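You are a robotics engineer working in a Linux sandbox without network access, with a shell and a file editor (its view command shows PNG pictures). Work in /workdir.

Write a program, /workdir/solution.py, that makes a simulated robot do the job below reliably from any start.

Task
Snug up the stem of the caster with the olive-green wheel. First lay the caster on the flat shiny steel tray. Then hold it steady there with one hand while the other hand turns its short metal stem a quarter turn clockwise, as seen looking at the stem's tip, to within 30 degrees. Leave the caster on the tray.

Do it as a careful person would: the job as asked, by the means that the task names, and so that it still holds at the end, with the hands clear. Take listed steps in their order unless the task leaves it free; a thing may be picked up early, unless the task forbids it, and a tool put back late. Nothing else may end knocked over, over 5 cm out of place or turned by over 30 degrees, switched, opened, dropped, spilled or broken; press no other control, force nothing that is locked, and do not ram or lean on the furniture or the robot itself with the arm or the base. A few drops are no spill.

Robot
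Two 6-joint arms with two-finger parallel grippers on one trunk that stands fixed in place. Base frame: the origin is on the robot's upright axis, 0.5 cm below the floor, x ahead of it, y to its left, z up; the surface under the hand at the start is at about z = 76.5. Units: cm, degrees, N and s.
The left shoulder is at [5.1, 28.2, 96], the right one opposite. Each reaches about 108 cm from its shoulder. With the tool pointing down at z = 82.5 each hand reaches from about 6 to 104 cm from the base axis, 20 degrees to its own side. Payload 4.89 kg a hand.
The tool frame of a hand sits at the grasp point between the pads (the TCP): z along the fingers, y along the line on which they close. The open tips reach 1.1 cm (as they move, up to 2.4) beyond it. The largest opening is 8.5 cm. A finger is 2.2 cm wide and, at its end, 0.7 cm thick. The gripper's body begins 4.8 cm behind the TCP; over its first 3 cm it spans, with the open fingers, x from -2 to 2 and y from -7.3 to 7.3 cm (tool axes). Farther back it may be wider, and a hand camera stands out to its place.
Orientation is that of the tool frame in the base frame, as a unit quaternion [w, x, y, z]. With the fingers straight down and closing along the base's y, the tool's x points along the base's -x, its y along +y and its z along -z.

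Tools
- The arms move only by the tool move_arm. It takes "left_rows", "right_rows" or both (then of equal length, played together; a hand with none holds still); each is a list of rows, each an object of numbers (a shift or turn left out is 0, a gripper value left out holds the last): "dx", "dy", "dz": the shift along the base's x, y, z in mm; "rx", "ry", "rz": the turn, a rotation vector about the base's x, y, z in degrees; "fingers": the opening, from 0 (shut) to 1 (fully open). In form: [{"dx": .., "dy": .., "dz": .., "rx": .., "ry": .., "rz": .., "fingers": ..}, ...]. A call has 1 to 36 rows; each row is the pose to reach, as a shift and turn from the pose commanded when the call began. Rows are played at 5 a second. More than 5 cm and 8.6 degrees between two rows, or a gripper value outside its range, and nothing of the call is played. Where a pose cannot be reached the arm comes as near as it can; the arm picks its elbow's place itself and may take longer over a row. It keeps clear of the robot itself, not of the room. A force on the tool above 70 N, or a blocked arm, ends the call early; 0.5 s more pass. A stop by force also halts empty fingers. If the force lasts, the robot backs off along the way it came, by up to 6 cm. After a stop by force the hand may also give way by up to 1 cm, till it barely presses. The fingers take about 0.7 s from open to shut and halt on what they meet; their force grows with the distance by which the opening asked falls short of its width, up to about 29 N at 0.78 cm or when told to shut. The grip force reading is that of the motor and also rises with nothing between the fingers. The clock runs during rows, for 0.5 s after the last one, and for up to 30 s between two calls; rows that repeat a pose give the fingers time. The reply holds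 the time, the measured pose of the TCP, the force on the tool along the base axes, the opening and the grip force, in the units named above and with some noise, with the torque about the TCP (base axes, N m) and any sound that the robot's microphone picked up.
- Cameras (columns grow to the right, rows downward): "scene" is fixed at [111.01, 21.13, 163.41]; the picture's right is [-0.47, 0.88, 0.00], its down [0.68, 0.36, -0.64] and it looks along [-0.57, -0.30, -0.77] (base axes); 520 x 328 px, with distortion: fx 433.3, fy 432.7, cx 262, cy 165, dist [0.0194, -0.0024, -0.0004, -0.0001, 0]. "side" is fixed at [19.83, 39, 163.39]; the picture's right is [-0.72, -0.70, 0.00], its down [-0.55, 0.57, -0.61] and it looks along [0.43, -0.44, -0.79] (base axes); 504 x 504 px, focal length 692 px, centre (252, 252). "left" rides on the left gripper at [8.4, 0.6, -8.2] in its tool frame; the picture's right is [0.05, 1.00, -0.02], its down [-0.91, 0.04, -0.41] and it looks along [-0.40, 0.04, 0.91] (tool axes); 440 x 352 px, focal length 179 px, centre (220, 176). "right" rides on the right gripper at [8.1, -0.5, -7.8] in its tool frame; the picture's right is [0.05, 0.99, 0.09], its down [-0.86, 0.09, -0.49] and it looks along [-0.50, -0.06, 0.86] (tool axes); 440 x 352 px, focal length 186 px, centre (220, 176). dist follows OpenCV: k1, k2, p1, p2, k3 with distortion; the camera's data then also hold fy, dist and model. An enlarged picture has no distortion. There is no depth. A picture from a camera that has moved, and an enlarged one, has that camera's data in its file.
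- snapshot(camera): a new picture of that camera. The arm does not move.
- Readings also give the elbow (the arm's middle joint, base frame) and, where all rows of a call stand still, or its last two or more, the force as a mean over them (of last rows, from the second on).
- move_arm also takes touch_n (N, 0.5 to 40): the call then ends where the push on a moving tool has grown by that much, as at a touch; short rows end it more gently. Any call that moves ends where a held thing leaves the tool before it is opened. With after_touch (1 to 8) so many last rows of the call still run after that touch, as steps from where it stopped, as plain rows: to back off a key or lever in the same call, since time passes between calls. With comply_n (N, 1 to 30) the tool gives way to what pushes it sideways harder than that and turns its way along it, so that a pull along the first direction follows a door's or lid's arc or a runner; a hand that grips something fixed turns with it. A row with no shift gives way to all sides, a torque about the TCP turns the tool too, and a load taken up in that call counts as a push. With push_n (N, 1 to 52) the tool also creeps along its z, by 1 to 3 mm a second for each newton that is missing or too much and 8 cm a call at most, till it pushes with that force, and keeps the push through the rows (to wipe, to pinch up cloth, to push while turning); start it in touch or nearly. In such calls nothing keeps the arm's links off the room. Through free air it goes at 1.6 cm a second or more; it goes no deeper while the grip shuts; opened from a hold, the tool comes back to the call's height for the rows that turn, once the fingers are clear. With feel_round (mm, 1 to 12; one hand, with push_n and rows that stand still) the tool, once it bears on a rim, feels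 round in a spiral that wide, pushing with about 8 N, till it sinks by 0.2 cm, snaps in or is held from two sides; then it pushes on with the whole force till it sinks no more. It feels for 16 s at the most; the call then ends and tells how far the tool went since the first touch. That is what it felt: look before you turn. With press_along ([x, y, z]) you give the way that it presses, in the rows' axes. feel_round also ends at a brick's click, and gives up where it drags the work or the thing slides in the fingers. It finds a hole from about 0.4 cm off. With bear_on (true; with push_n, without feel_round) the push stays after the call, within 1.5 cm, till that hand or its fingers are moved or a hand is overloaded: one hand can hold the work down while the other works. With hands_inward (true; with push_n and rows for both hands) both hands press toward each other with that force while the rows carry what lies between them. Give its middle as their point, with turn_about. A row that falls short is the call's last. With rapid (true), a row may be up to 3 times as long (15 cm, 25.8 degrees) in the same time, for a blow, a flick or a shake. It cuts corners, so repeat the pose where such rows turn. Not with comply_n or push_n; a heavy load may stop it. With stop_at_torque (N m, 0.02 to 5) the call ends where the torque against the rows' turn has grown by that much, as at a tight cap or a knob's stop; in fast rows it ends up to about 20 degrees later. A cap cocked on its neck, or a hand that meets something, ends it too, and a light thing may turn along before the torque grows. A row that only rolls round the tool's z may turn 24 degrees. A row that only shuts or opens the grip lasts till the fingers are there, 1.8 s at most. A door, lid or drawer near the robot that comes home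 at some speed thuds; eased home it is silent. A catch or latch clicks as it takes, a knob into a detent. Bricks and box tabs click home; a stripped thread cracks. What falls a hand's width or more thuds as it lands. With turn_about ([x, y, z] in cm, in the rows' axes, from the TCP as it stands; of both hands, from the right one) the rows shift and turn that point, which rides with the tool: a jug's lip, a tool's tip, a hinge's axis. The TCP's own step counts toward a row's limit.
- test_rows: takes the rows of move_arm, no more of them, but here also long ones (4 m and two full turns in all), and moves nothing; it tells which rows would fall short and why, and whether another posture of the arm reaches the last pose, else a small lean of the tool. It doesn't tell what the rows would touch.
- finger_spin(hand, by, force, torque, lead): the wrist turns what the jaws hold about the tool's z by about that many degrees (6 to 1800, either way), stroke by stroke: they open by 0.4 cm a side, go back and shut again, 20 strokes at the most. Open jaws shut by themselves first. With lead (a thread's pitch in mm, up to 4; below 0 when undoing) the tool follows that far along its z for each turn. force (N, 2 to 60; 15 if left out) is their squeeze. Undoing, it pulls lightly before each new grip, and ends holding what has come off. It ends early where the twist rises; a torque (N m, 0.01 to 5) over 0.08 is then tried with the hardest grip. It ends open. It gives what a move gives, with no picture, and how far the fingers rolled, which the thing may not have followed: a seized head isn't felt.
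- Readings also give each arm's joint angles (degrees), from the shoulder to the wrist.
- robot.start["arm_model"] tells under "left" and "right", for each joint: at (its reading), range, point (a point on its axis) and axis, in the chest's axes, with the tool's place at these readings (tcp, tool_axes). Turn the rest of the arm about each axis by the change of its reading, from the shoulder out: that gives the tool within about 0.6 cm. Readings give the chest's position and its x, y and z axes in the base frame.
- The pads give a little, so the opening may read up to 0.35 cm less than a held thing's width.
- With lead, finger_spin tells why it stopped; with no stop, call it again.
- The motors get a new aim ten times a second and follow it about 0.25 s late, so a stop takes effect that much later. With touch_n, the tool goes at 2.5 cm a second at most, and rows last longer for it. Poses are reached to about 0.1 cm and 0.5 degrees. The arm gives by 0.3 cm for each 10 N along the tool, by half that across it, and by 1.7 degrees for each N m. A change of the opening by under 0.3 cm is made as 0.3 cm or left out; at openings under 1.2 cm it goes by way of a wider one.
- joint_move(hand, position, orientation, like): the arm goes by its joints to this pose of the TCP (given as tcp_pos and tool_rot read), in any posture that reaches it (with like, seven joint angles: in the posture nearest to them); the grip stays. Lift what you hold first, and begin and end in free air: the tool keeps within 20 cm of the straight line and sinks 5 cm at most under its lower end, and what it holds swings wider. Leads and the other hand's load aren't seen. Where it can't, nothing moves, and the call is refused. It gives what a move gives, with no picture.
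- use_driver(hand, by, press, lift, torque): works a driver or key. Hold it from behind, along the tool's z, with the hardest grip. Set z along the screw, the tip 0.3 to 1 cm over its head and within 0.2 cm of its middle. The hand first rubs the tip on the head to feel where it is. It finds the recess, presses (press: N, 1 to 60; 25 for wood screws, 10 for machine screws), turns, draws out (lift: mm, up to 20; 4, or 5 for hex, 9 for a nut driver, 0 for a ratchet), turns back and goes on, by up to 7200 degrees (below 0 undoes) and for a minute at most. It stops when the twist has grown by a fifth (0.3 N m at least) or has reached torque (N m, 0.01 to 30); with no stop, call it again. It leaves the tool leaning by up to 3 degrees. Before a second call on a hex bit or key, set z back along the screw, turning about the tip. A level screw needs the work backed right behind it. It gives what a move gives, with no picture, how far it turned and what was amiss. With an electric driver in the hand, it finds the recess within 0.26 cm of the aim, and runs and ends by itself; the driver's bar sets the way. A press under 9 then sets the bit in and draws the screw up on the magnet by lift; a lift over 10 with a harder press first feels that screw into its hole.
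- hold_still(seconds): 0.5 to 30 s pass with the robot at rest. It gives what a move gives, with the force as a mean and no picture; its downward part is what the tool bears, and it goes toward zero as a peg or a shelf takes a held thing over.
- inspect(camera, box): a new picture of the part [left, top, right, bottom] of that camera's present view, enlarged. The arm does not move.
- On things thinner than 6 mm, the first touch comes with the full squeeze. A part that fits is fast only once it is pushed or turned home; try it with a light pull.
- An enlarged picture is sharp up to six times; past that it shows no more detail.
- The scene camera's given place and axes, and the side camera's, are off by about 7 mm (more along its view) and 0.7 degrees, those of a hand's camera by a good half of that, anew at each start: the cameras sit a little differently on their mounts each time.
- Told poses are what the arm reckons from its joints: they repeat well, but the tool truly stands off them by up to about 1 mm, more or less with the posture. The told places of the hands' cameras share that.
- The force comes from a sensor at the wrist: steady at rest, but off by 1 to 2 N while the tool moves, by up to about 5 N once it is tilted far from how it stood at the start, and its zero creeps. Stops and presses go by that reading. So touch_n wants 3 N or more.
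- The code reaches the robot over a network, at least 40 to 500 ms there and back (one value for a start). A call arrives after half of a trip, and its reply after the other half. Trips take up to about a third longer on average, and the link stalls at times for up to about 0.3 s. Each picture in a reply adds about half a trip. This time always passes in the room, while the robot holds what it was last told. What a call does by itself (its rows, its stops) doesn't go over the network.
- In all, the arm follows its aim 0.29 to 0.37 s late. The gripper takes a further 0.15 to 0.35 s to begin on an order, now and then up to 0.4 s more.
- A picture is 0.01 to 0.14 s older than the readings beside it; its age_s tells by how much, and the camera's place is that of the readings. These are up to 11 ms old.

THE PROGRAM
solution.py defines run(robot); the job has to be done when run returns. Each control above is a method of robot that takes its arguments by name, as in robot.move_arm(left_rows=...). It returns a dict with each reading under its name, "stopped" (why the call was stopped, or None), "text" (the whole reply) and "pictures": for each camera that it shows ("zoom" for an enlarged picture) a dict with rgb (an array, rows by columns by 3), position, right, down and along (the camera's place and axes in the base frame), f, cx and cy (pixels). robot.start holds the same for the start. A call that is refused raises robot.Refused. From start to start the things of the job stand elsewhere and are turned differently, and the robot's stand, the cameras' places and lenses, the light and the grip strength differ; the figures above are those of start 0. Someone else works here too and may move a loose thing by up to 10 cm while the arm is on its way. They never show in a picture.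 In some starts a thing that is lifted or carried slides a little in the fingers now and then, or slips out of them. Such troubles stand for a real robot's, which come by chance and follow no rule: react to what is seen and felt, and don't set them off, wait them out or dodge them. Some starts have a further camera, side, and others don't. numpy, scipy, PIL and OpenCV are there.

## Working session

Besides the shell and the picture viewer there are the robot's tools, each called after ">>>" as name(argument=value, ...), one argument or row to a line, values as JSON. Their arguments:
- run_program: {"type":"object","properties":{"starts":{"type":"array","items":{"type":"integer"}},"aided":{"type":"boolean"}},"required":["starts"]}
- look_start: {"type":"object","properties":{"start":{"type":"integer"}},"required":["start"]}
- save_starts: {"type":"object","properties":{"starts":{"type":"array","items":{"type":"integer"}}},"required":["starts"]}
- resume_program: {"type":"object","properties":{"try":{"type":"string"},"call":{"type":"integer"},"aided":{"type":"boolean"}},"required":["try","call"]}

Start 0 reads:
t: 0.0
left_tcp_pos: [62.06, 25.06, 100.44]
left_tool_rot: [0.0, 0.0, 1.0, -0.001]
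left_wrist_force: [0.0, 0.0, 0.0]
left_torque: [0.0, 0.0, 0.0]
left_finger_gap: 8.51
left_finger_force: 0.1
left_joint angles: [3.6, 13.5, 0.0, 95.4, 108.9, 89.9, 3.5]
left_elbow: [15.8, 40.7, 137.29]
right_tcp_pos: [57.96, -25.91, 102.61]
right_tool_rot: [0.0, 0.0, 1.0, 0.0]
right_wrist_force: [0.0, 0.0, 0.0]
right_torque: [0.0, 0.0, 0.0]
right_finger_gap: 8.51
right_finger_force: 0.1
right_joint angles: [2.9, 7.0, 0.0, 99.8, 106.8, 90.0, 2.9]
right_elbow: [11.22, -41.0, 138.18]
chest position: [-0.0, -0.01, 96.01]
chest axes: [[1.0, 0.0, 0.0], [0.0, 1.0, 0.0], [0.0, 0.0, 1.0]]
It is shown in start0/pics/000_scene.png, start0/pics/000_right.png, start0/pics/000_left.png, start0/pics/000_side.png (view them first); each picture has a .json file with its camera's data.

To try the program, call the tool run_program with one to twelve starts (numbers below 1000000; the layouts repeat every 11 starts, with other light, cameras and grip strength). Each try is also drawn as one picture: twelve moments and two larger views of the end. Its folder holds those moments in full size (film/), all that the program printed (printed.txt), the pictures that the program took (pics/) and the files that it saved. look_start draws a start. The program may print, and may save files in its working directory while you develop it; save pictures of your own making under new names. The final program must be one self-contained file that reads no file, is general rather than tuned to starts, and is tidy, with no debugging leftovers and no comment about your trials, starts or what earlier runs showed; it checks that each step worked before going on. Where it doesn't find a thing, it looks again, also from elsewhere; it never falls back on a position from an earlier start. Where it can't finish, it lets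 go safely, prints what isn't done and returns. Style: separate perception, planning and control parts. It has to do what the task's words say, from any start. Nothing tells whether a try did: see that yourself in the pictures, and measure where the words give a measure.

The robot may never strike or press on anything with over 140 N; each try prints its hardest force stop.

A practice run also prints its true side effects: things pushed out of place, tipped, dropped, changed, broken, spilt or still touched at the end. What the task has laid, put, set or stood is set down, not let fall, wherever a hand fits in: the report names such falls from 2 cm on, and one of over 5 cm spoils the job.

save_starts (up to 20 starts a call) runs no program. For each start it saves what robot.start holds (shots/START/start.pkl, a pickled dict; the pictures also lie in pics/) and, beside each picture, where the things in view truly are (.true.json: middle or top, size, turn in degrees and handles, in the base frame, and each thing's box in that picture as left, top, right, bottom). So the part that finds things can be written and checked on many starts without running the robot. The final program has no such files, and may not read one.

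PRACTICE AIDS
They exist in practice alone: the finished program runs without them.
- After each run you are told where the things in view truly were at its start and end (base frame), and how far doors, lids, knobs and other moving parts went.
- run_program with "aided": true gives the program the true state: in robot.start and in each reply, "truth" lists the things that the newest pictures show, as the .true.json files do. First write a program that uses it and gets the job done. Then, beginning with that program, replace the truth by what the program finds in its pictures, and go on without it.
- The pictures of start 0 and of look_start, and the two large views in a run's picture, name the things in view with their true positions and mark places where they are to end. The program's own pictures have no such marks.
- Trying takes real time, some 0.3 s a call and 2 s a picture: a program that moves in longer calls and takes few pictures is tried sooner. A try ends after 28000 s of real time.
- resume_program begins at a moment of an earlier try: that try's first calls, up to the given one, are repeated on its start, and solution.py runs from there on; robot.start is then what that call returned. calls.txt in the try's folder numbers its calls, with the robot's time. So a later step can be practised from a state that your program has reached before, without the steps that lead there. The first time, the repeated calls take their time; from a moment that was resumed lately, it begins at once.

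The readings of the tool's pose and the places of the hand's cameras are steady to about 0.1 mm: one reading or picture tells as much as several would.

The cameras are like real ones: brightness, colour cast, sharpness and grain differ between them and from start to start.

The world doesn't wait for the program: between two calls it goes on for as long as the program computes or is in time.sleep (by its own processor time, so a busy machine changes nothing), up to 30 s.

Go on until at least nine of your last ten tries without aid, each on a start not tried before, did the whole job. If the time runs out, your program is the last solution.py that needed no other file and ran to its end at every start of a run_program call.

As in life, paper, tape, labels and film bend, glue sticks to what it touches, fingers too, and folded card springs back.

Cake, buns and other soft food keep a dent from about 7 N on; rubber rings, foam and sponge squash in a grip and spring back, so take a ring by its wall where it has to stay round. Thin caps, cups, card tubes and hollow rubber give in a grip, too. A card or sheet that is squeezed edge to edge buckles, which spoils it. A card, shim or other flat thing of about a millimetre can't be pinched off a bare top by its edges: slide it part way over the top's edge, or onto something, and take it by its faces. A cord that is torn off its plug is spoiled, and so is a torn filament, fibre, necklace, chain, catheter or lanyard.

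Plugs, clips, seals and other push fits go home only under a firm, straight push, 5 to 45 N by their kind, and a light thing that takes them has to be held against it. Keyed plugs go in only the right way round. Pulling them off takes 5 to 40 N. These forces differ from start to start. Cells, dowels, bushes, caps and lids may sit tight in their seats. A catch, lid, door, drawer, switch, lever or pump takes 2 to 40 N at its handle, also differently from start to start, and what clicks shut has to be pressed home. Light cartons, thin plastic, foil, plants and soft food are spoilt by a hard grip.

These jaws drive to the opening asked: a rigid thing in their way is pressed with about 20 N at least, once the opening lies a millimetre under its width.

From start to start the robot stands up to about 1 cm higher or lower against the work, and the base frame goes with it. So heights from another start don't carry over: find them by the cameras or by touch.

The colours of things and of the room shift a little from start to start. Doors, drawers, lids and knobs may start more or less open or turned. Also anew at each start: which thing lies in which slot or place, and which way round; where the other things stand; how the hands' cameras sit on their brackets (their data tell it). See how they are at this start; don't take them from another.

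```bash
cd /workdir; ls -laR . | head -50; cat start0/pics/*.json; nproc; python3 -c "import cv2, scipy, numpy; print(cv2.__version__, scipy.__version__, numpy.__version__)"
```

```text
.:
total 16
drwxr-xr-x  4 agent agent 4096 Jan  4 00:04 .
drwxr-xr-x 22 root  root  4096 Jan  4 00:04 ..
drwxr-xr-x  2 agent agent 4096 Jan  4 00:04 pics
drwxr-xr-x  3 agent agent 4096 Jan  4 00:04 start0

./pics:
total 8
drwxr-xr-x 2 agent agent 4096 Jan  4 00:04 .
drwxr-xr-x 4 agent agent 4096 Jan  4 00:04 ..

./start0:
total 12
drwxr-xr-x 3 agent agent 4096 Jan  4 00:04 .
drwxr-xr-x 4 agent agent 4096 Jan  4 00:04 ..
drwxr-xr-x 2 agent agent 4096 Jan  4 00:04 pics

./start0/pics:
total 1384
drwxr-xr-x 2 agent agent   4096 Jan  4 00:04 .
drwxr-xr-x 3 agent agent   4096 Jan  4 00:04 ..
-rw-r--r-- 1 agent agent    196 Jan  1  1970 000_left.json
-rw-r--r-- 1 agent agent 279456 Jan  1  1970 000_left.png
-rw-r--r-- 1 agent agent    197 Jan  1  1970 000_right.json
-rw-r--r-- 1 agent agent 287865 Jan  1  1970 000_right.png
-rw-r--r-- 1 agent agent    276 Jan  1  1970 000_scene.json
-rw-r--r-- 1 agent agent 341376 Jan  1  1970 000_scene.png
-rw-r--r-- 1 agent agent    196 Jan  1  1970 000_side.json
-rw-r--r-- 1 agent agent 474284 Jan  1  1970 000_side.png
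{"position": [53.63, 25.65, 108.69], "right": [-0.0516, 0.9986, 0.0159], "down": [0.9129, 0.0407, 0.4061], "along": [0.4049, 0.0355, -0.9137], "f": 178.6, "cx": 220.0, "cy": 176.0, "age_s": 0.037}{"position": [49.95, -26.44, 110.37], "right": [-0.046, 0.9946, -0.0929], "down": [0.8647, 0.0862, 0.4947], "along": [0.5001, -0.0576, -0.864], "f": 186.3, "cx": 220.0, "cy": 176.0, "age_s": 0.036}{"position": [111.01, 21.13, 163.41], "right": [-0.4702, 0.8825, 0.0], "down": [0.6769, 0.3606, -0.6417], "along": [-0.5663, -0.3018, -0.767], "f": 433.3, "cx": 262.0, "cy": 165.0, "fy": 432.7, "dist": [0.0194, -0.0024, -0.0004, -0.0001, 0], "model": "radial", "age_s": 0.048}{"position": [19.83, 39.0, 163.39], "right": [-0.7152, -0.6989, 0.0], "down": [-0.5522, 0.5652, -0.6129], "along": [0.4283, -0.4384, -0.7902], "f": 692.4, "cx": 252.0, "cy": 252.0, "age_s": 0.031}2
4.12.0 1.16.1 2.3.5
```

View /workdir/start0/pics/000_scene.png

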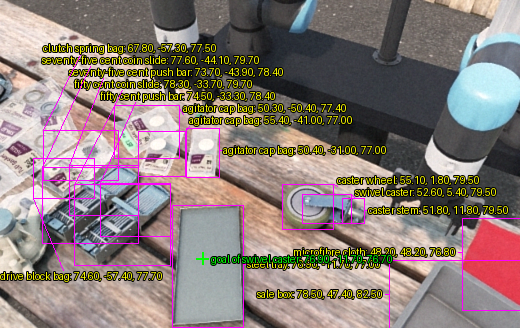

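View /workdir/start0/pics/000_right.png

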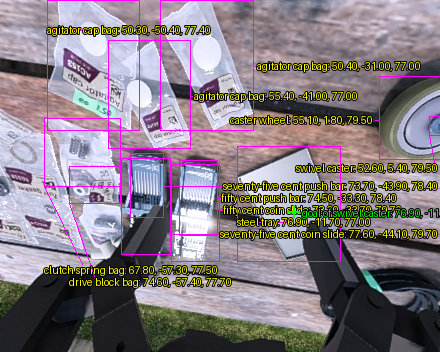

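View /workdir/start0/pics/000_left.png

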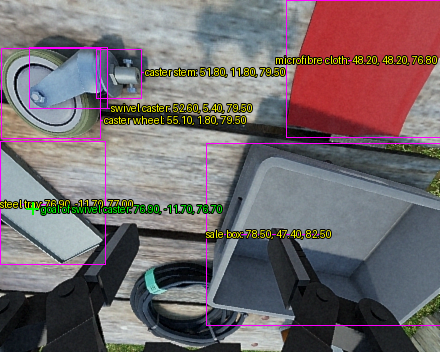

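View /workdir/start0/pics/000_side.png

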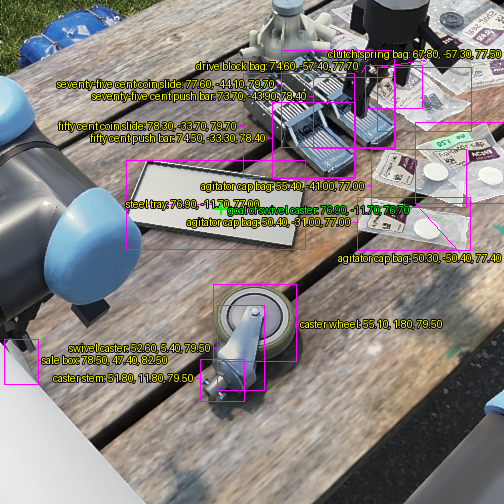

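>>> save_starts(
  starts=[0,1,2,3,4,5,6,7,8,9,10,11,12,13,14,15,16,17,18,19],
)

```text
shots/0: start.pkl, pics/000_scene.true.json, pics/000_right.true.json, pics/000_left.true.json, pics/000_side.true.json
shots/1: start.pkl, pics/000_scene.true.json, pics/000_right.true.json, pics/000_left.true.json, pics/000_side.true.json
shots/2: start.pkl, pics/000_scene.true.json, pics/000_right.true.json, pics/000_left.true.json, pics/000_side.true.json
shots/3: start.pkl, pics/000_scene.true.json, pics/000_right.true.json, pics/000_left.true.json, pics/000_side.true.json
shots/4: start.pkl, pics/000_scene.true.json, pics/000_right.true.json, pics/000_left.true.json, pics/000_side.true.json
shots/5: start.pkl, pics/000_scene.true.json, pics/000_right.true.json, pics/000_left.true.json, pics/000_side.true.json
shots/6: start.pkl, pics/000_scene.true.json, pics/000_right.true.json, pics/000_left.true.json, pics/000_side.true.json
shots/7: start.pkl, pics/000_scene.true.json, pics/000_right.true.json, pics/000_left.true.json, pics/000_side.true.json
shots/8: start.pkl, pics/000_scene.true.json, pics/000_right.true.json, pics/000_left.true.json, pics/000_side.true.json
shots/9: start.pkl, pics/000_scene.true.json, pics/000_right.true.json, pics/000_left.true.json, pics/000_side.true.json
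shots/10: start.pkl, pics/000_scene.true.json, pics/000_right.true.json, pics/000_left.true.json, pics/000_side.true.json
shots/11: start.pkl, pics/000_scene.true.json, pics/000_right.true.json, pics/000_left.true.json, pics/000_side.true.json
shots/12: start.pkl, pics/000_scene.true.json, pics/000_right.true.json, pics/000_left.true.json, pics/000_side.true.json
shots/13: start.pkl, pics/000_scene.true.json, pics/000_right.true.json, pics/000_left.true.json, pics/000_side.true.json
shots/14: start.pkl, pics/000_scene.true.json, pics/000_right.true.json, pics/000_left.true.json, pics/000_side.true.json
shots/15: start.pkl, pics/000_scene.true.json, pics/000_right.true.json, pics/000_left.true.json, pics/000_side.true.json
shots/16: start.pkl, pics/000_scene.true.json, pics/000_right.true.json, pics/000_left.true.json, pics/000_side.true.json
shots/17: start.pkl, pics/000_scene.true.json, pics/000_right.true.json, pics/000_left.true.json, pics/000_side.true.json
shots/18: start.pkl, pics/000_scene.true.json, pics/000_right.true.json, pics/000_left.true.json, pics/000_side.true.json
shots/19: start.pkl, pics/000_scene.true.json, pics/000_right.true.json, pics/000_left.true.json, pics/000_side.true.json
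```

```bash
cd /workdir; ls shots/0 shots/0/pics; cat shots/0/pics/000_scene.true.json; python3 -c "
import pickle
d=pickle.load(open('shots/0/start.pkl','rb'))
for k,v in d.items():
    if k=='pictures':
        for c,p in v.items(): print(c,{a:(b if a!='rgb' else b.shape) for a,b in p.items()})
    else: print(k,v)
"
```

```text
shots/0:
pics
start.pkl

shots/0/pics:
000_left.json
000_left.png
000_left.true.json
000_right.json
000_right.png
000_right.true.json
000_scene.json
000_scene.png
000_scene.true.json
000_side.json
000_side.png
000_side.true.json
{"time_s": 0.0, "things": [{"name": "swivel caster", "centre": [52.6, 5.4, 79.5], "size": [7.7, 9.8, 6.0], "yaw": 1.0, "tilt": 0, "foot_top_z": [76.5, 82.5], "box": [302, 194, 351, 223]}, {"name": "steel tray inside", "top": [76.9, -11.7, 76.7], "size": [13.6, 27.6], "yaw": 122.0}, {"name": "caster stem", "centre": [51.8, 11.8, 79.5], "moves": "turns", "axis": [-0.01, 1.0, 0.0], "pivot": [51.8, 10.3, 79.5], "now": 0.0, "shut_open": [0.0, 360.0], "box": [342, 198, 364, 223]}, {"name": "agitator cap bag", "centre": [50.4, -31.0, 77.0], "size": [13.9, 18.7, 1.1], "yaw": -85.0, "tilt": 0, "foot_top_z": [76.5, 77.6], "box": [186, 128, 219, 177]}, {"name": "agitator cap bag", "centre": [55.4, -41.0, 77.0], "size": [14.1, 17.6, 1.0], "yaw": -94.0, "tilt": 1, "foot_top_z": [76.3, 77.7], "box": [138, 131, 185, 176]}, {"name": "fifty cent push bar", "centre": [74.5, -33.3, 78.4], "handles": [[66.2, -32.5, 77.5]], "moves": "slides", "axis": [0.99, -0.1, 0.14], "now": -0.0, "shut_open": [0.0, 5.8], "box": [100, 183, 170, 236]}, {"name": "fifty cent coin slide", "centre": [78.3, -33.7, 79.7], "size": [8.3, 22.3, 6.1], "yaw": -96.0, "tilt": 8, "foot_top_z": [75.1, 84.2], "box": [74, 184, 170, 265]}, {"name": "caster wheel", "centre":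 [55.1, 1.8, 79.5], "moves": "turns", "axis": [0.0, 0.0, 1.0], "pivot": [55.1, 1.8, 79.5], "now": -0.0, "shut_open": [0.0, 360.0], "box": [282, 184, 333, 229]}, {"name": "sale box", "centre": [78.5, 47.4, 82.5], "size": [40.0, 30.0, 12.0], "yaw": -103.0, "tilt": 0, "foot_top_z": [76.5, 88.5], "box": [389, 260, 527, 332]}, {"name": "seventy-five cent push bar", "centre": [73.7, -43.9, 78.4], "handles": [[65.4, -43.4, 77.5]], "moves": "slides", "axis": [0.99, -0.06, 0.14], "now": -0.0, "shut_open": [0.0, 5.8], "box": [69, 165, 138, 215]}, {"name": "steel tray", "centre": [76.9, -11.7, 77.0], "size": [14.0, 28.0, 1.1], "yaw": 122.0, "tilt": 0, "foot_top_z": [76.5, 77.6], "box": [172, 205, 243, 327]}, {"name": "seventy-five cent coin slide", "centre": [77.6, -44.1, 79.7], "size": [8.3, 22.3, 6.1], "yaw": -93.0, "tilt": 8, "foot_top_z": [75.1, 84.2], "box": [42, 167, 138, 243]}, {"name": "microfibre cloth", "centre": [48.2, 48.2, 76.8], "corners": [[57.6, 37.6, 76.8], [58.7, 58.0, 76.9], [38.1, 59.2, 76.8], [37.1, 38.8, 76.8]], "top_z": 77.0, "own_corners": [[38.1, 59.2, 76.8], [37.1, 38.8, 76.8], [57.6, 37.6, 76.8], [58.7, 58.0, 76.9]], "lies_open": 1.0, "box": [462, 218, 527, 310]}, {"name": "agitator cap bag", "centre": [50.3, -50.4, 77.4], "size": [14.0, 18.4, 1.8], "yaw": -105.0, "tilt": 0, "foot_top_z": [76.5, 78.3], "box": [114, 105, 179, 158]}, {"name": "clutch spring bag", "centre": [67.8, -57.3, 77.5], "size": [13.2, 16.9, 2.0], "yaw": -94.0, "tilt": 0, "foot_top_z": [76.5, 78.5], "box": [43, 130, 118, 180]}, {"name": "drive block bag", "centre": [74.6, -57.4, 77.7], "size": [12.6, 9.8, 2.5], "yaw": -94.0, "tilt": 0, "foot_top_z": [76.5, 79.0], "box": [33, 158, 94, 198]}]}stopped None
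text t: 0.0
left_tcp_pos: [62.06, 25.06, 100.44]
left_tool_rot: [0.0, 0.0, 1.0, -0.001]
left_wrist_force: [0.0, 0.0, 0.0]
left_torque: [0.0, 0.0, 0.0]
left_finger_gap: 8.51
left_finger_force: 0.1
left_joint angles: [3.6, 13.5, 0.0, 95.4, 108.9, 89.9, 3.5]
left_elbow: [15.8, 40.7, 137.29]
right_tcp_pos: [57.96, -25.91, 102.61]
right_tool_rot: [0.0, 0.0, 1.0, 0.0]
right_wrist_force: [0.0, 0.0, 0.0]
right_torque: [0.0, 0.0, 0.0]
right_finger_gap: 8.51
right_finger_force: 0.1
right_joint angles: [2.9, 7.0, 0.0, 99.8, 106.8, 90.0, 2.9]
right_elbow: [11.22, -41.0, 138.18]
chest position: [-0.0, -0.01, 96.01]
chest axes: [[1.0, 0.0, 0.0], [0.0, 1.0, 0.0], [0.0, 0.0, 1.0]]
t 0.0
left_tcp_pos [62.06, 25.06, 100.44]
left_tool_rot [0.0, 0.0, 1.0, -0.001]
left_wrist_force [0.0, 0.0, 0.0]
left_torque [0.0, 0.0, 0.0]
left_finger_gap 8.51
left_finger_force 0.1
left_joint angles [3.6, 13.5, 0.0, 95.4, 108.9, 89.9, 3.5]
left_elbow [15.8, 40.7, 137.29]
right_tcp_pos [57.96, -25.91, 102.61]
right_tool_rot [0.0, 0.0, 1.0, 0.0]
right_wrist_force [0.0, 0.0, 0.0]
right_torque [0.0, 0.0, 0.0]
right_finger_gap 8.51
right_finger_force 0.1
right_joint angles [2.9, 7.0, 0.0, 99.8, 106.8, 90.0, 2.9]
right_elbow [11.22, -41.0, 138.18]
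chest position [-0.0, -0.01, 96.01]
chest axes [[1.0, 0.0, 0.0], [0.0, 1.0, 0.0], [0.0, 0.0, 1.0]]
scene {'position': array([111.01,  21.13, 163.41]), 'right': array([-0.4702,  0.8825,  0.    ]), 'down': array([ 0.6769,  0.3606, -0.6417]), 'along': array([-0.5663, -0.3018, -0.767 ]), 'f': 433.3, 'cx': 262.0, 'cy': 165.0, 'fy': 432.7, 'dist': array([ 0.0194, -0.0024, -0.0004, -0.0001,  0.    ]), 'model': 'radial', 'age_s': 0.048, 'rgb': (328, 520, 3)}
right {'position': array([ 49.95, -26.44, 110.37]), 'right': array([-0.046 ,  0.9946, -0.0929]), 'down': array([0.8647, 0.0862, 0.4947]), 'along': array([ 0.5001, -0.0576, -0.864 ]), 'f': 186.3, 'cx': 220.0, 'cy': 176.0, 'age_s': 0.036, 'rgb': (352, 440, 3)}
left {'position': array([ 53.63,  25.65, 108.69]), 'right': array([-0.0516,  0.9986,  0.0159]), 'down': array([0.9129, 0.0407, 0.4061]), 'along': array([ 0.4049,  0.0355, -0.9137]), 'f': 178.6, 'cx': 220.0, 'cy': 176.0, 'age_s': 0.037, 'rgb': (352, 440, 3)}
side {'position': array([ 19.83,  39.  , 163.39]), 'right': array([-0.7152, -0.6989,  0.    ]), 'down': array([-0.5522,  0.5652, -0.6129]), 'along': array([ 0.4283, -0.4384, -0.7902]), 'f': 692.4, 'cx': 252.0, 'cy': 252.0, 'age_s': 0.031, 'rgb': (504, 504, 3)}
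arm_model {'left': {'at': [3.56, 13.48, 0.0, 95.43, 108.91, 89.93, 3.54], 'range': [[-170.0, 170.0], [-95.0, 112.0], [0.0, 0.0], [2.0, 164.0], [-66.0, 273.0], [-170.0, 170.0], [-175.0, 175.0]], 'point': [[6.0, 42.0, 0.0], [5.14, 28.23, 0.0], [5.14, 28.23, 0.0], [15.84, 40.69, 41.33], [52.86, 38.38, 28.63], [52.07, 25.71, 28.63], [62.05, 25.07, 18.63]], 'axis': [[0.0, 0.0, -1.0], [0.0621, 0.9981, 0.0], [0.0, 0.0, 0.0], [0.0621, 0.9981, 0.0], [-0.0621, -0.9981, 0.0], [0.9981, -0.0621, 0.0002], [-0.0001, 0.0013, 1.0]], 'slides': [False, False, False, False, False, False, False], 'tcp': [62.05, 25.05, 4.43], 'tool_axes': [[-1.0, 0.0003, -0.0001], [0.0003, 1.0, -0.0013], [0.0001, -0.0013, -1.0]]}, 'right': {'at': [2.93, 7.04, 0.0, 99.83, 106.84, 89.95, 2.92], 'range': [[-170.0, 170.0], [-95.0, 112.0], [0.0, 0.0], [2.0, 164.0], [-66.0, 273.0], [-170.0, 170.0], [-175.0, 175.0]], 'point': [[6.0, -42.0, 0.0], [5.3, -28.22, 0.0], [5.3, -28.22, 0.0], [11.17, -41.04, 42.18], [48.63, -39.12, 30.8], [47.99, -26.44, 30.8], [57.97, -25.92, 20.8]], 'axis': [[0.0, 0.0, 1.0], [-0.051, 0.9987, 0.0], [0.0, 0.0, 0.0], [-0.051, 0.9987, 0.0], [0.051, -0.9987, 0.0], [-0.9987, -0.051, 0.0006], [-0.0006, 0.0008, -1.0]], 'slides': [False, False, False, False, False, False, False], 'tcp': [57.96, -25.91, 6.59], 'tool_axes': [[-1.0, 0.0, 0.0006], [0.0, 1.0, 0.0008], [-0.0006, 0.0008, -1.0]]}}
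```

```bash
cd /workdir; mkdir -p tmp; python3 -c "
import pickle, numpy as np
from PIL import Image
ims=[]
for s in range(12):
    d=pickle.load(open(f'shots/{s}/start.pkl','rb'))
    p=d['pictures']['scene']
    print(s,list(d['pictures']),p['rgb'].shape,p['position'],p['along'],p['f'])
    ims.append(p['rgb'])
W=Image.new('RGB',(520*3,328*4))
for i,im in enumerate(ims): W.paste(Image.fromarray(im),(520*(i%3),328*(i//3)))
W.save('tmp/m.png')
"
```

```text
0 ['scene', 'right', 'left', 'side'] (328, 520, 3) [111.01  21.13 163.41] [-0.5663 -0.3018 -0.767 ] 433.3
1 ['scene', 'right', 'left', 'side'] (328, 520, 3) [102.79  35.2  149.04] [-0.6542 -0.2654 -0.7083] 379.5
2 ['scene', 'right', 'left', 'side'] (328, 520, 3) [112.97  17.13 151.38] [-0.6862 -0.1546 -0.7108] 360.8
3 ['scene', 'right', 'left', 'side'] (328, 520, 3) [107.7   10.48 164.4 ] [-0.5508 -0.1363 -0.8235] 368.2
4 ['scene', 'right', 'left', 'side'] (328, 520, 3) [122.39 -21.84 165.97] [-0.5682  0.1235 -0.8135] 278.6
5 ['scene', 'right', 'left', 'side'] (328, 520, 3) [102.83 -15.8  163.57] [-0.4671  0.2574 -0.8459] 313.0
6 ['scene', 'right', 'left', 'side'] (328, 520, 3) [136.75 -17.91 136.47] [-0.8104  0.082  -0.5802] 336.6
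7 ['scene', 'right', 'left', 'side'] (328, 520, 3) [124.53  -0.89 156.04] [-0.6715  0.0336 -0.7402] 318.6
8 ['scene', 'right', 'left', 'side'] (328, 520, 3) [118.72  86.74 167.44] [-0.4299 -0.6658 -0.6098] 437.6
9 ['scene', 'right', 'left', 'side'] (328, 520, 3) [104.88   2.38 149.41] [-0.7367 -0.1236 -0.6649] 450.9
10 ['scene', 'right', 'left', 'side'] (328, 520, 3) [107.67  21.18 165.26] [-0.5865 -0.1388 -0.7979] 368.5
11 ['scene', 'right', 'left', 'side'] (328, 520, 3) [128.94   9.4  149.82] [-0.7384 -0.1321 -0.6613] 412.2
```

View /workdir/tmp/m.png

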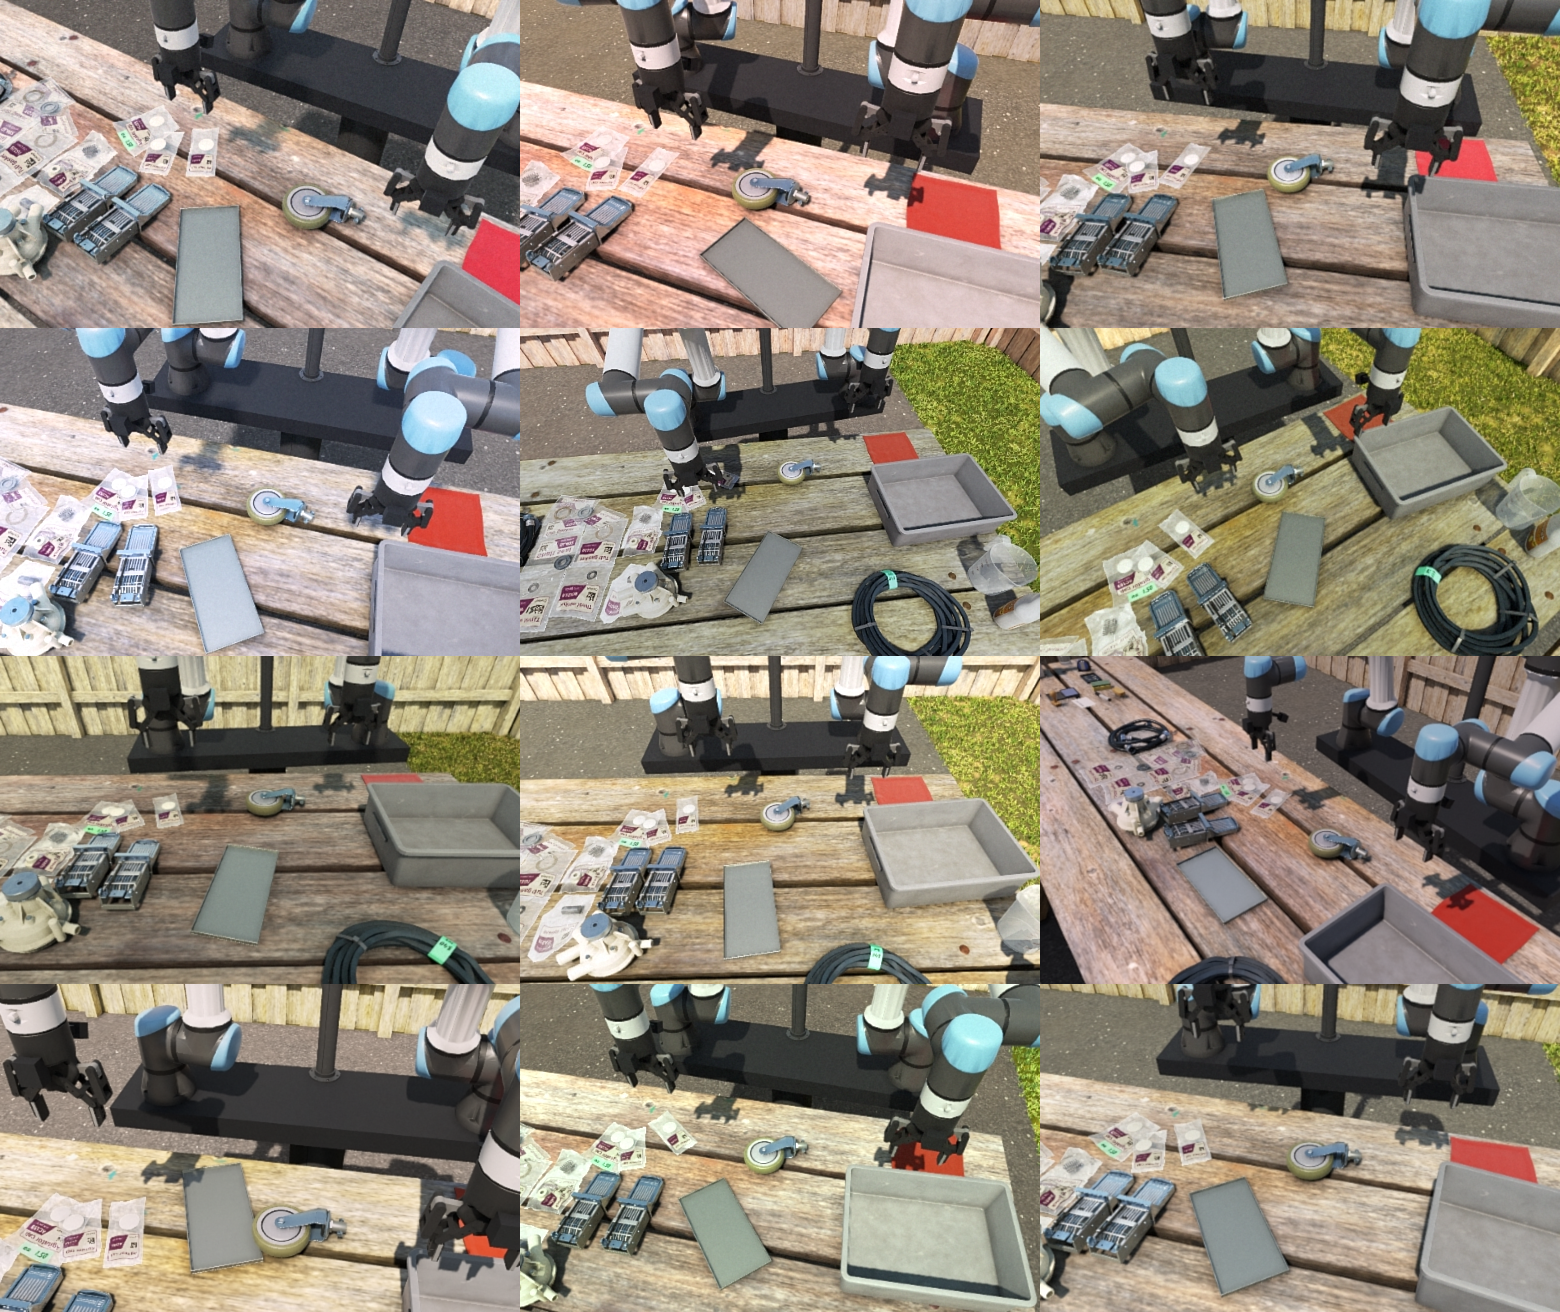

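```bash
cd /workdir; cat > tmp/tab.py <<'E'
import json,glob,pickle,sys,os
for s in sorted(int(x) for x in os.listdir('shots')):
    T={}
    for f in glob.glob(f'shots/{s}/pics/*.true.json'):
        for t in json.load(open(f))['things']: T[t['name']]=t
    d=pickle.load(open(f'shots/{s}/start.pkl','rb'))
    c=T['swivel caster'];st=T['caster stem'];w=T['caster wheel'];tr=T['steel tray'];b=T.get('sale box',{});f=T.get('fifty cent coin slide',{})
    print(s,len(d['pictures']),'C',c['centre'],c['size'],c['yaw'],c['tilt'],'S',st['centre'],st['axis'],st['now'],'W',w['centre'],w['axis'],'\n    T',tr['centre'],tr['size'],tr['yaw'],'B',b.get('centre'),b.get('yaw'),'F',f.get('centre'), d['left_tcp_pos'],d['right_tcp_pos'])
names=set()
for f in glob.glob(f'shots/*/pics/*.true.json'):
    for t in json.load(open(f))['things']: names.add(t['name'])
print(names)
E
python3 tmp/tab.py
```

```text
0 4 C [52.6, 5.4, 79.5] [7.7, 9.8, 6.0] 1.0 0 S [51.8, 11.8, 79.5] [-0.01, 1.0, 0.0] 0.0 W [55.1, 1.8, 79.5] [0.0, 0.0, 1.0] 
    T [76.9, -11.7, 77.0] [14.0, 28.0, 1.1] 122.0 B [78.5, 47.4, 82.5] -103.0 F [78.3, -33.7, 79.7] [62.06, 25.06, 100.44] [57.96, -25.91, 102.61]
1 4 C [45.0, 9.2, 78.9] [7.7, 9.8, 6.0] -8.0 0 S [45.2, 15.7, 78.9] [0.14, 0.99, 0.0] 0.0 W [46.9, 5.3, 78.9] [0.0, 0.0, 1.0] 
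    T [65.7, 16.7, 76.4] [14.0, 28.0, 1.1] -20.0 B [66.2, 54.7, 81.9] -85.0 F [73.3, -24.9, 79.1] [51.68, 34.37, 103.92] [55.65, -6.94, 100.67]
2 4 C [44.2, 4.7, 78.7] [7.7, 9.8, 6.0] 14.0 0 S [41.9, 10.7, 78.7] [-0.25, 0.97, 0.0] 0.0 W [47.4, 1.8, 78.7] [0.0, 0.0, 1.0] 
    T [68.0, -4.3, 76.3] [14.0, 28.0, 1.1] -64.0 B [63.4, 52.4, 81.7] -86.0 F [72.3, -28.9, 78.9] [65.84, 26.94, 105.62] [52.75, -18.95, 104.98]
3 4 C [50.4, 2.3, 79.6] [7.7, 9.8, 6.0] -19.0 0 S [51.9, 8.6, 79.6] [0.33, 0.94, 0.0] 0.0 W [51.5, -1.9, 79.6] [0.0, 0.0, 1.0] 
    T [77.1, -8.1, 77.1] [14.0, 28.0, 1.1] 124.0 B [74.1, 47.7, 82.6] -88.0 F [76.5, -30.1, 79.7] [65.52, 24.3, 102.16] [57.79, -29.72, 103.07]
4 4 C [47.4, 2.2, 78.7] [7.7, 9.8, 6.0] -13.0 0 S [48.1, 8.7, 78.7] [0.22, 0.97, 0.0] 0.0 W [48.9, -1.8, 78.7] [0.0, 0.0, 1.0] 
    T [87.3, -20.2, 76.2] [14.0, 28.0, 1.1] 49.0 B None None F [70.3, -35.7, 78.8] [51.48, 22.02, 108.32] [69.44, -34.56, 102.95]
5 4 C [47.0, 9.2, 79.7] [7.7, 9.8, 6.0] -11.0 0 S [47.5, 15.7, 79.7] [0.19, 0.98, 0.0] 0.0 W [48.7, 5.2, 79.7] [0.0, 0.0, 1.0] 
    T [73.3, 1.9, 77.2] [14.0, 28.0, 1.1] 52.0 B [65.7, 53.9, 82.7] -97.0 F [75.1, -23.0, 79.8] [59.83, 31.89, 103.61] [54.94, -11.2, 102.52]
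6 4 C [47.4, -3.2, 79.0] [7.7, 9.8, 6.0] -14.0 0 S [48.2, 3.2, 79.0] [0.24, 0.97, 0.0] 0.0 W [48.9, -7.2, 79.0] [0.0, 0.0, 1.0] 
    T [81.3, -16.6, 76.5] [14.0, 28.0, 1.1] 73.0 B [72.2, 39.0, 82.0] -96.0 F [75.2, -41.7, 79.2] [54.26, 14.22, 100.3] [66.11, -30.02, 106.73]
7 4 C [46.1, 1.7, 79.6] [7.7, 9.8, 6.0] 15.0 0 S [43.7, 7.7, 79.6] [-0.26, 0.97, 0.0] 0.0 W [49.4, -1.1, 79.6] [0.0, 0.0, 1.0] 
    T [80.9, -9.8, 77.2] [14.0, 28.0, 1.1] 95.0 B [69.3, 45.6, 82.6] -87.0 F [72.1, -34.2, 79.8] [56.64, 24.1, 101.9] [53.1, -17.79, 108.36]Traceback (most recent call last):
  File "/workdir/tmp/tab.py", line 7, in <module>
    c=T['swivel caster'];st=T['caster stem'];w=T['caster wheel'];tr=T['steel tray'];b=T.get('sale box',{});f=T.get('fifty cent coin slide',{})
                                                                    ~^^^^^^^^^^^^^^
KeyError: 'steel tray'
```

```bash
cd /workdir; sed -i "s/tr=T\['steel tray'\]/tr=T.get('steel tray',dict(centre=0,size=0,yaw=0))/" tmp/tab.py; python3 tmp/tab.py | tail -n +17; python3 -c "
import pickle, numpy as np
from PIL import Image
ims=[]
W=Image.new('RGB',(1500,1000))
for i,s in enumerate([0,3,6,7,9,10]):
    d=pickle.load(open(f'shots/{s}/start.pkl','rb'))
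    import json
    cam='side' 
    T={t['name']:t for t in json.load(open(f'shots/{s}/pics/000_{cam}.true.json'))['things']}
    if 'swivel caster' not in T: continue
    b=T['swivel caster']['box']
    cx,cy=(b[0]+b[2])//2,(b[1]+b[3])//2
    im=Image.fromarray(d['pictures'][cam]['rgb']).crop((cx-80,cy-80,cx+80,cy+80)).resize((500,500),Image.BICUBIC)
    W.paste(im,(500*(i%3),500*(i//3)))
W.save('tmp/m.png')
"
```

```text
8 4 C [50.1, 7.0, 78.6] [7.7, 9.8, 6.0] 16.0 0 S [47.6, 13.0, 78.6] [-0.28, 0.96, 0.0] 0.0 W [53.4, 4.3, 78.5] [0.0, 0.0, 1.0] 
    T 0 0 0 B [68.4, 54.2, 81.5] -83.0 F [84.1, -22.8, 78.7] [52.16, 35.36, 99.36] [60.37, -23.81, 99.28]
9 4 C [46.8, -1.1, 79.1] [7.7, 9.8, 6.0] -3.0 0 S [46.4, 5.4, 79.1] [0.06, 1.0, 0.0] 0.0 W [49.0, -4.8, 79.0] [0.0, 0.0, 1.0] 
    T [44.4, -18.8, 76.6] [14.0, 28.0, 1.1] -69.0 B [71.4, 37.4, 82.0] -90.0 F [79.2, -36.0, 79.2] [68.15, 21.81, 102.51] [56.42, -36.52, 109.1]
10 4 C [45.7, 4.8, 79.3] [7.7, 9.8, 6.0] 14.0 0 S [43.4, 10.8, 79.4] [-0.25, 0.97, 0.0] 0.0 W [49.0, 1.9, 79.3] [0.0, 0.0, 1.0] 
    T [72.6, -3.2, 76.9] [14.0, 28.0, 1.1] -47.0 B [66.0, 46.3, 82.3] -85.0 F [74.5, -26.8, 79.5] [59.96, 37.9, 105.62] [55.49, -21.54, 108.24]
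11 4 C [52.6, 5.4, 78.8] [7.7, 9.8, 6.0] 1.0 0 S [51.8, 11.8, 78.8] [-0.01, 1.0, 0.0] 0.0 W [55.1, 1.8, 78.8] [0.0, 0.0, 1.0] 
    T [76.9, -11.7, 76.4] [14.0, 28.0, 1.1] 122.0 B [78.5, 47.4, 81.8] -103.0 F [78.3, -33.7, 79.0] [55.03, 26.73, 99.86] [52.84, -18.64, 110.09]
12 4 C [45.0, 9.2, 78.0] [7.7, 9.8, 6.0] -8.0 0 S [45.2, 15.7, 78.0] [0.14, 0.99, 0.0] 0.0 W [46.9, 5.3, 78.0] [0.0, 0.0, 1.0] 
    T [65.7, 16.7, 75.6] [14.0, 28.0, 1.1] -20.0 B [66.2, 54.7, 81.0] -85.0 F [73.3, -24.9, 78.2] [52.66, 47.96, 104.88] [55.33, -9.09, 106.92]
13 4 C [44.2, 4.7, 79.7] [7.7, 9.8, 6.0] 14.0 0 S [41.9, 10.7, 79.7] [-0.25, 0.97, 0.0] 0.0 W [47.4, 1.8, 79.7] [0.0, 0.0, 1.0] 
    T [68.0, -4.3, 77.2] [14.0, 28.0, 1.1] -64.0 B [63.4, 52.4, 82.7] -86.0 F [72.3, -28.9, 79.8] [51.16, 22.9, 102.54] [53.93, -15.18, 104.74]Traceback (most recent call last):
  File "/workdir/tmp/tab.py", line 7, in <module>
    c=T['swivel caster'];st=T['caster stem'];w=T['caster wheel'];tr=T.get('steel tray',dict(centre=0,size=0,yaw=0));b=T.get('sale box',{});f=T.get('fifty cent coin slide',{})
                                               ~^^^^^^^^^^^^^^^^
KeyError: 'caster wheel'
```

View /workdir/tmp/m.png

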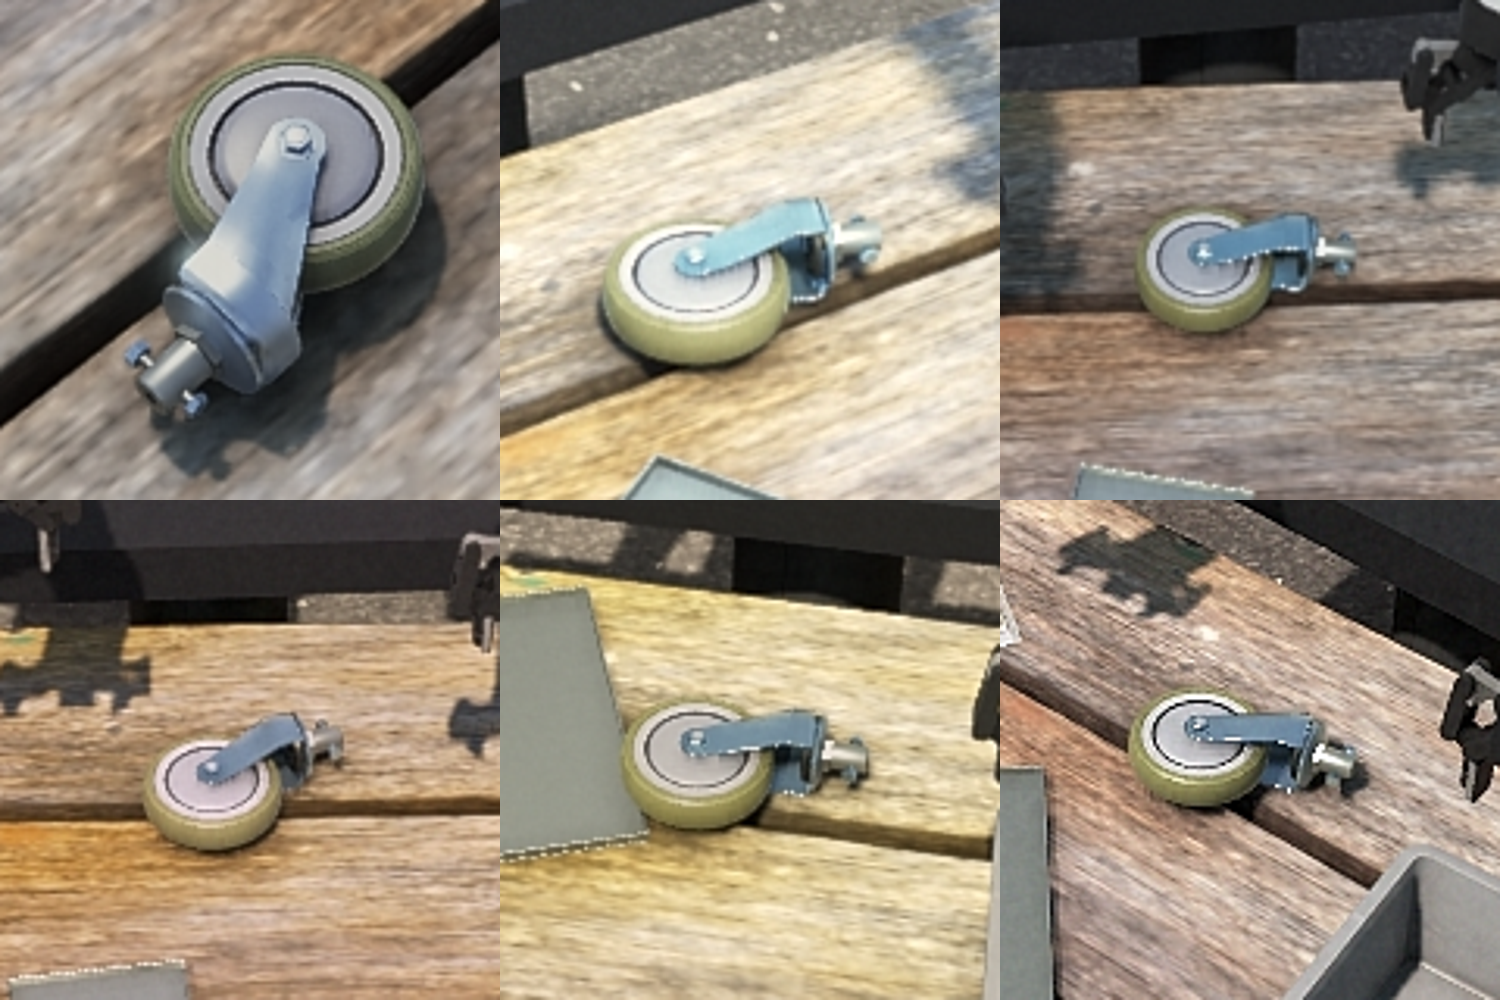

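```bash
cd /workdir; mkdir -p dev; cat > dev/base.py <<'E'
import numpy as np, pickle
from scipy.spatial.transform import Rotation as Rot
Z=np.array([0,0,1.])
def unit(v): v=np.asarray(v,float); return v/np.linalg.norm(v)
def rot(axis,deg): return Rot.from_rotvec(unit(axis)*np.radians(deg)).as_matrix()
def down(xdir):
    x=unit([xdir[0],xdir[1],0]); z=-Z
    return np.column_stack([x,np.cross(z,x),z])
class Bot:
    def __init__(s,robot): s.r=robot; s.last=robot.start; s.truth={}; s.note(robot.start); s.saved=[]
    def note(s,r):
        if 'left_tcp_pos' in r: s.last=r
        for t in r.get('truth',[]) or []:
            s.truth[t['name']]=t
        return r
    def pose(s,h):
        q=s.last[h+'_tool_rot']
        return np.array(s.last[h+'_tcp_pos']),Rot.from_quat([q[1],q[2],q[3],q[0]]).as_matrix()
    def rows(s,h,p,R,f=None,step=4.,ang=8.):
        p0,R0=s.pose(h)
        d=np.asarray(p)-p0; w=np.degrees(Rot.from_matrix(R@R0.T).as_rotvec())
        n=int(max(1,np.ceil(np.linalg.norm(d)/step),np.ceil(np.linalg.norm(w)/ang)))
        out=[]
        for i in range(1,n+1):
            r=dict(zip(('dx','dy','dz','rx','ry','rz'),map(float,np.r_[d*10*i/n,w*i/n])))
            if f is not None: r['fingers']=f
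            out.append(r)
        return out
    def go(s,h,p,R,f=None,step=4.,ang=8.,**k):
        r=s.note(s.r.move_arm(**{h+'_rows':s.rows(h,p,R,f,step,ang)},**k))
        s.show(h,'go'); return r
    def grip(s,h,f):
        r=s.note(s.r.move_arm(**{h+'_rows':[dict(fingers=f)]*3})); s.show(h,'grip'); return r
    def show(s,h,tag):
        r=s.last
        print(tag,h,r['t'],r[h+'_tcp_pos'],'F',r[h+'_wrist_force'],'T',r[h+'_torque'],'gap',r[h+'_finger_gap'],r[h+'_finger_force'],r['stopped'],'| stem',s.truth.get('caster stem',{}).get('now'),s.truth.get('swivel caster',{}).get('centre'),s.truth.get('swivel caster',{}).get('yaw'),s.truth.get('swivel caster',{}).get('tilt'))
    def snap(s,c): 
        r=s.note(s.r.snapshot(camera=c)); s.saved.append((c,r['pictures'][c],dict(s.truth))); return r['pictures'][c]
    def zoom(s,c,box):
        r=s.note(s.r.inspect(camera=c,box=[int(b) for b in box])); s.saved.append((c+'_zoom',r['pictures']['zoom'],dict(s.truth))); return r['pictures']['zoom']
    def dump(s): pickle.dump(s.saved,open('saved.pkl','wb'))
def project(c,P):
    d=np.asarray(P,float)-c['position']
    z=d@c['along']
    return np.stack([c['cx']+c['f']*(d@c['right'])/z,c['cy']+c.get('fy',c['f'])*(d@c['down'])/z],-1)
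E
cat dev/base.py > solution.py; cat >> solution.py <<'E'
def run(robot):
    print(type(robot.start['truth']), [m for m in dir(robot) if not m.startswith('_')])
    b=Bot(robot)
    W=np.array(b.truth['caster wheel']['centre']); S=np.array(b.truth['caster stem']['centre']); a=unit(b.truth['caster stem']['axis'])
    v=np.cross(a,Z)
    h='left'
    def look(p,R,target,half):
        r=b.go(h,p,R)
        c=b.snap(h); u=project(c,target)
        b.zoom(h,[max(0,u[0]-half),max(0,u[1]-half),min(440,u[0]+half),min(352,u[1]+half)])
        return r
    M=(W+S)/2
    R=rot([0,1,0],24)@down([-1,0,0])
    cam=np.array([8.4,.6,-8.2])
    r=look(M+Z*24-R@cam,R,M,70)
    print(r['text'],list(r),list(r['pictures']))
    look(S+Z*20-R@cam,R,S,40)
    R=rot(a,-35)@down(-v)
    look(S+rot(a,-59)@Z*22-R@cam,R,S-a*3,65)
    R=rot(v,-35)@down(a)
    b.go(h,S+Z*15,down(a))
    look(S+rot(v,-59)@Z*22-R@cam,R,S,50)
    b.dump()
E
```

```text
(no output)
```

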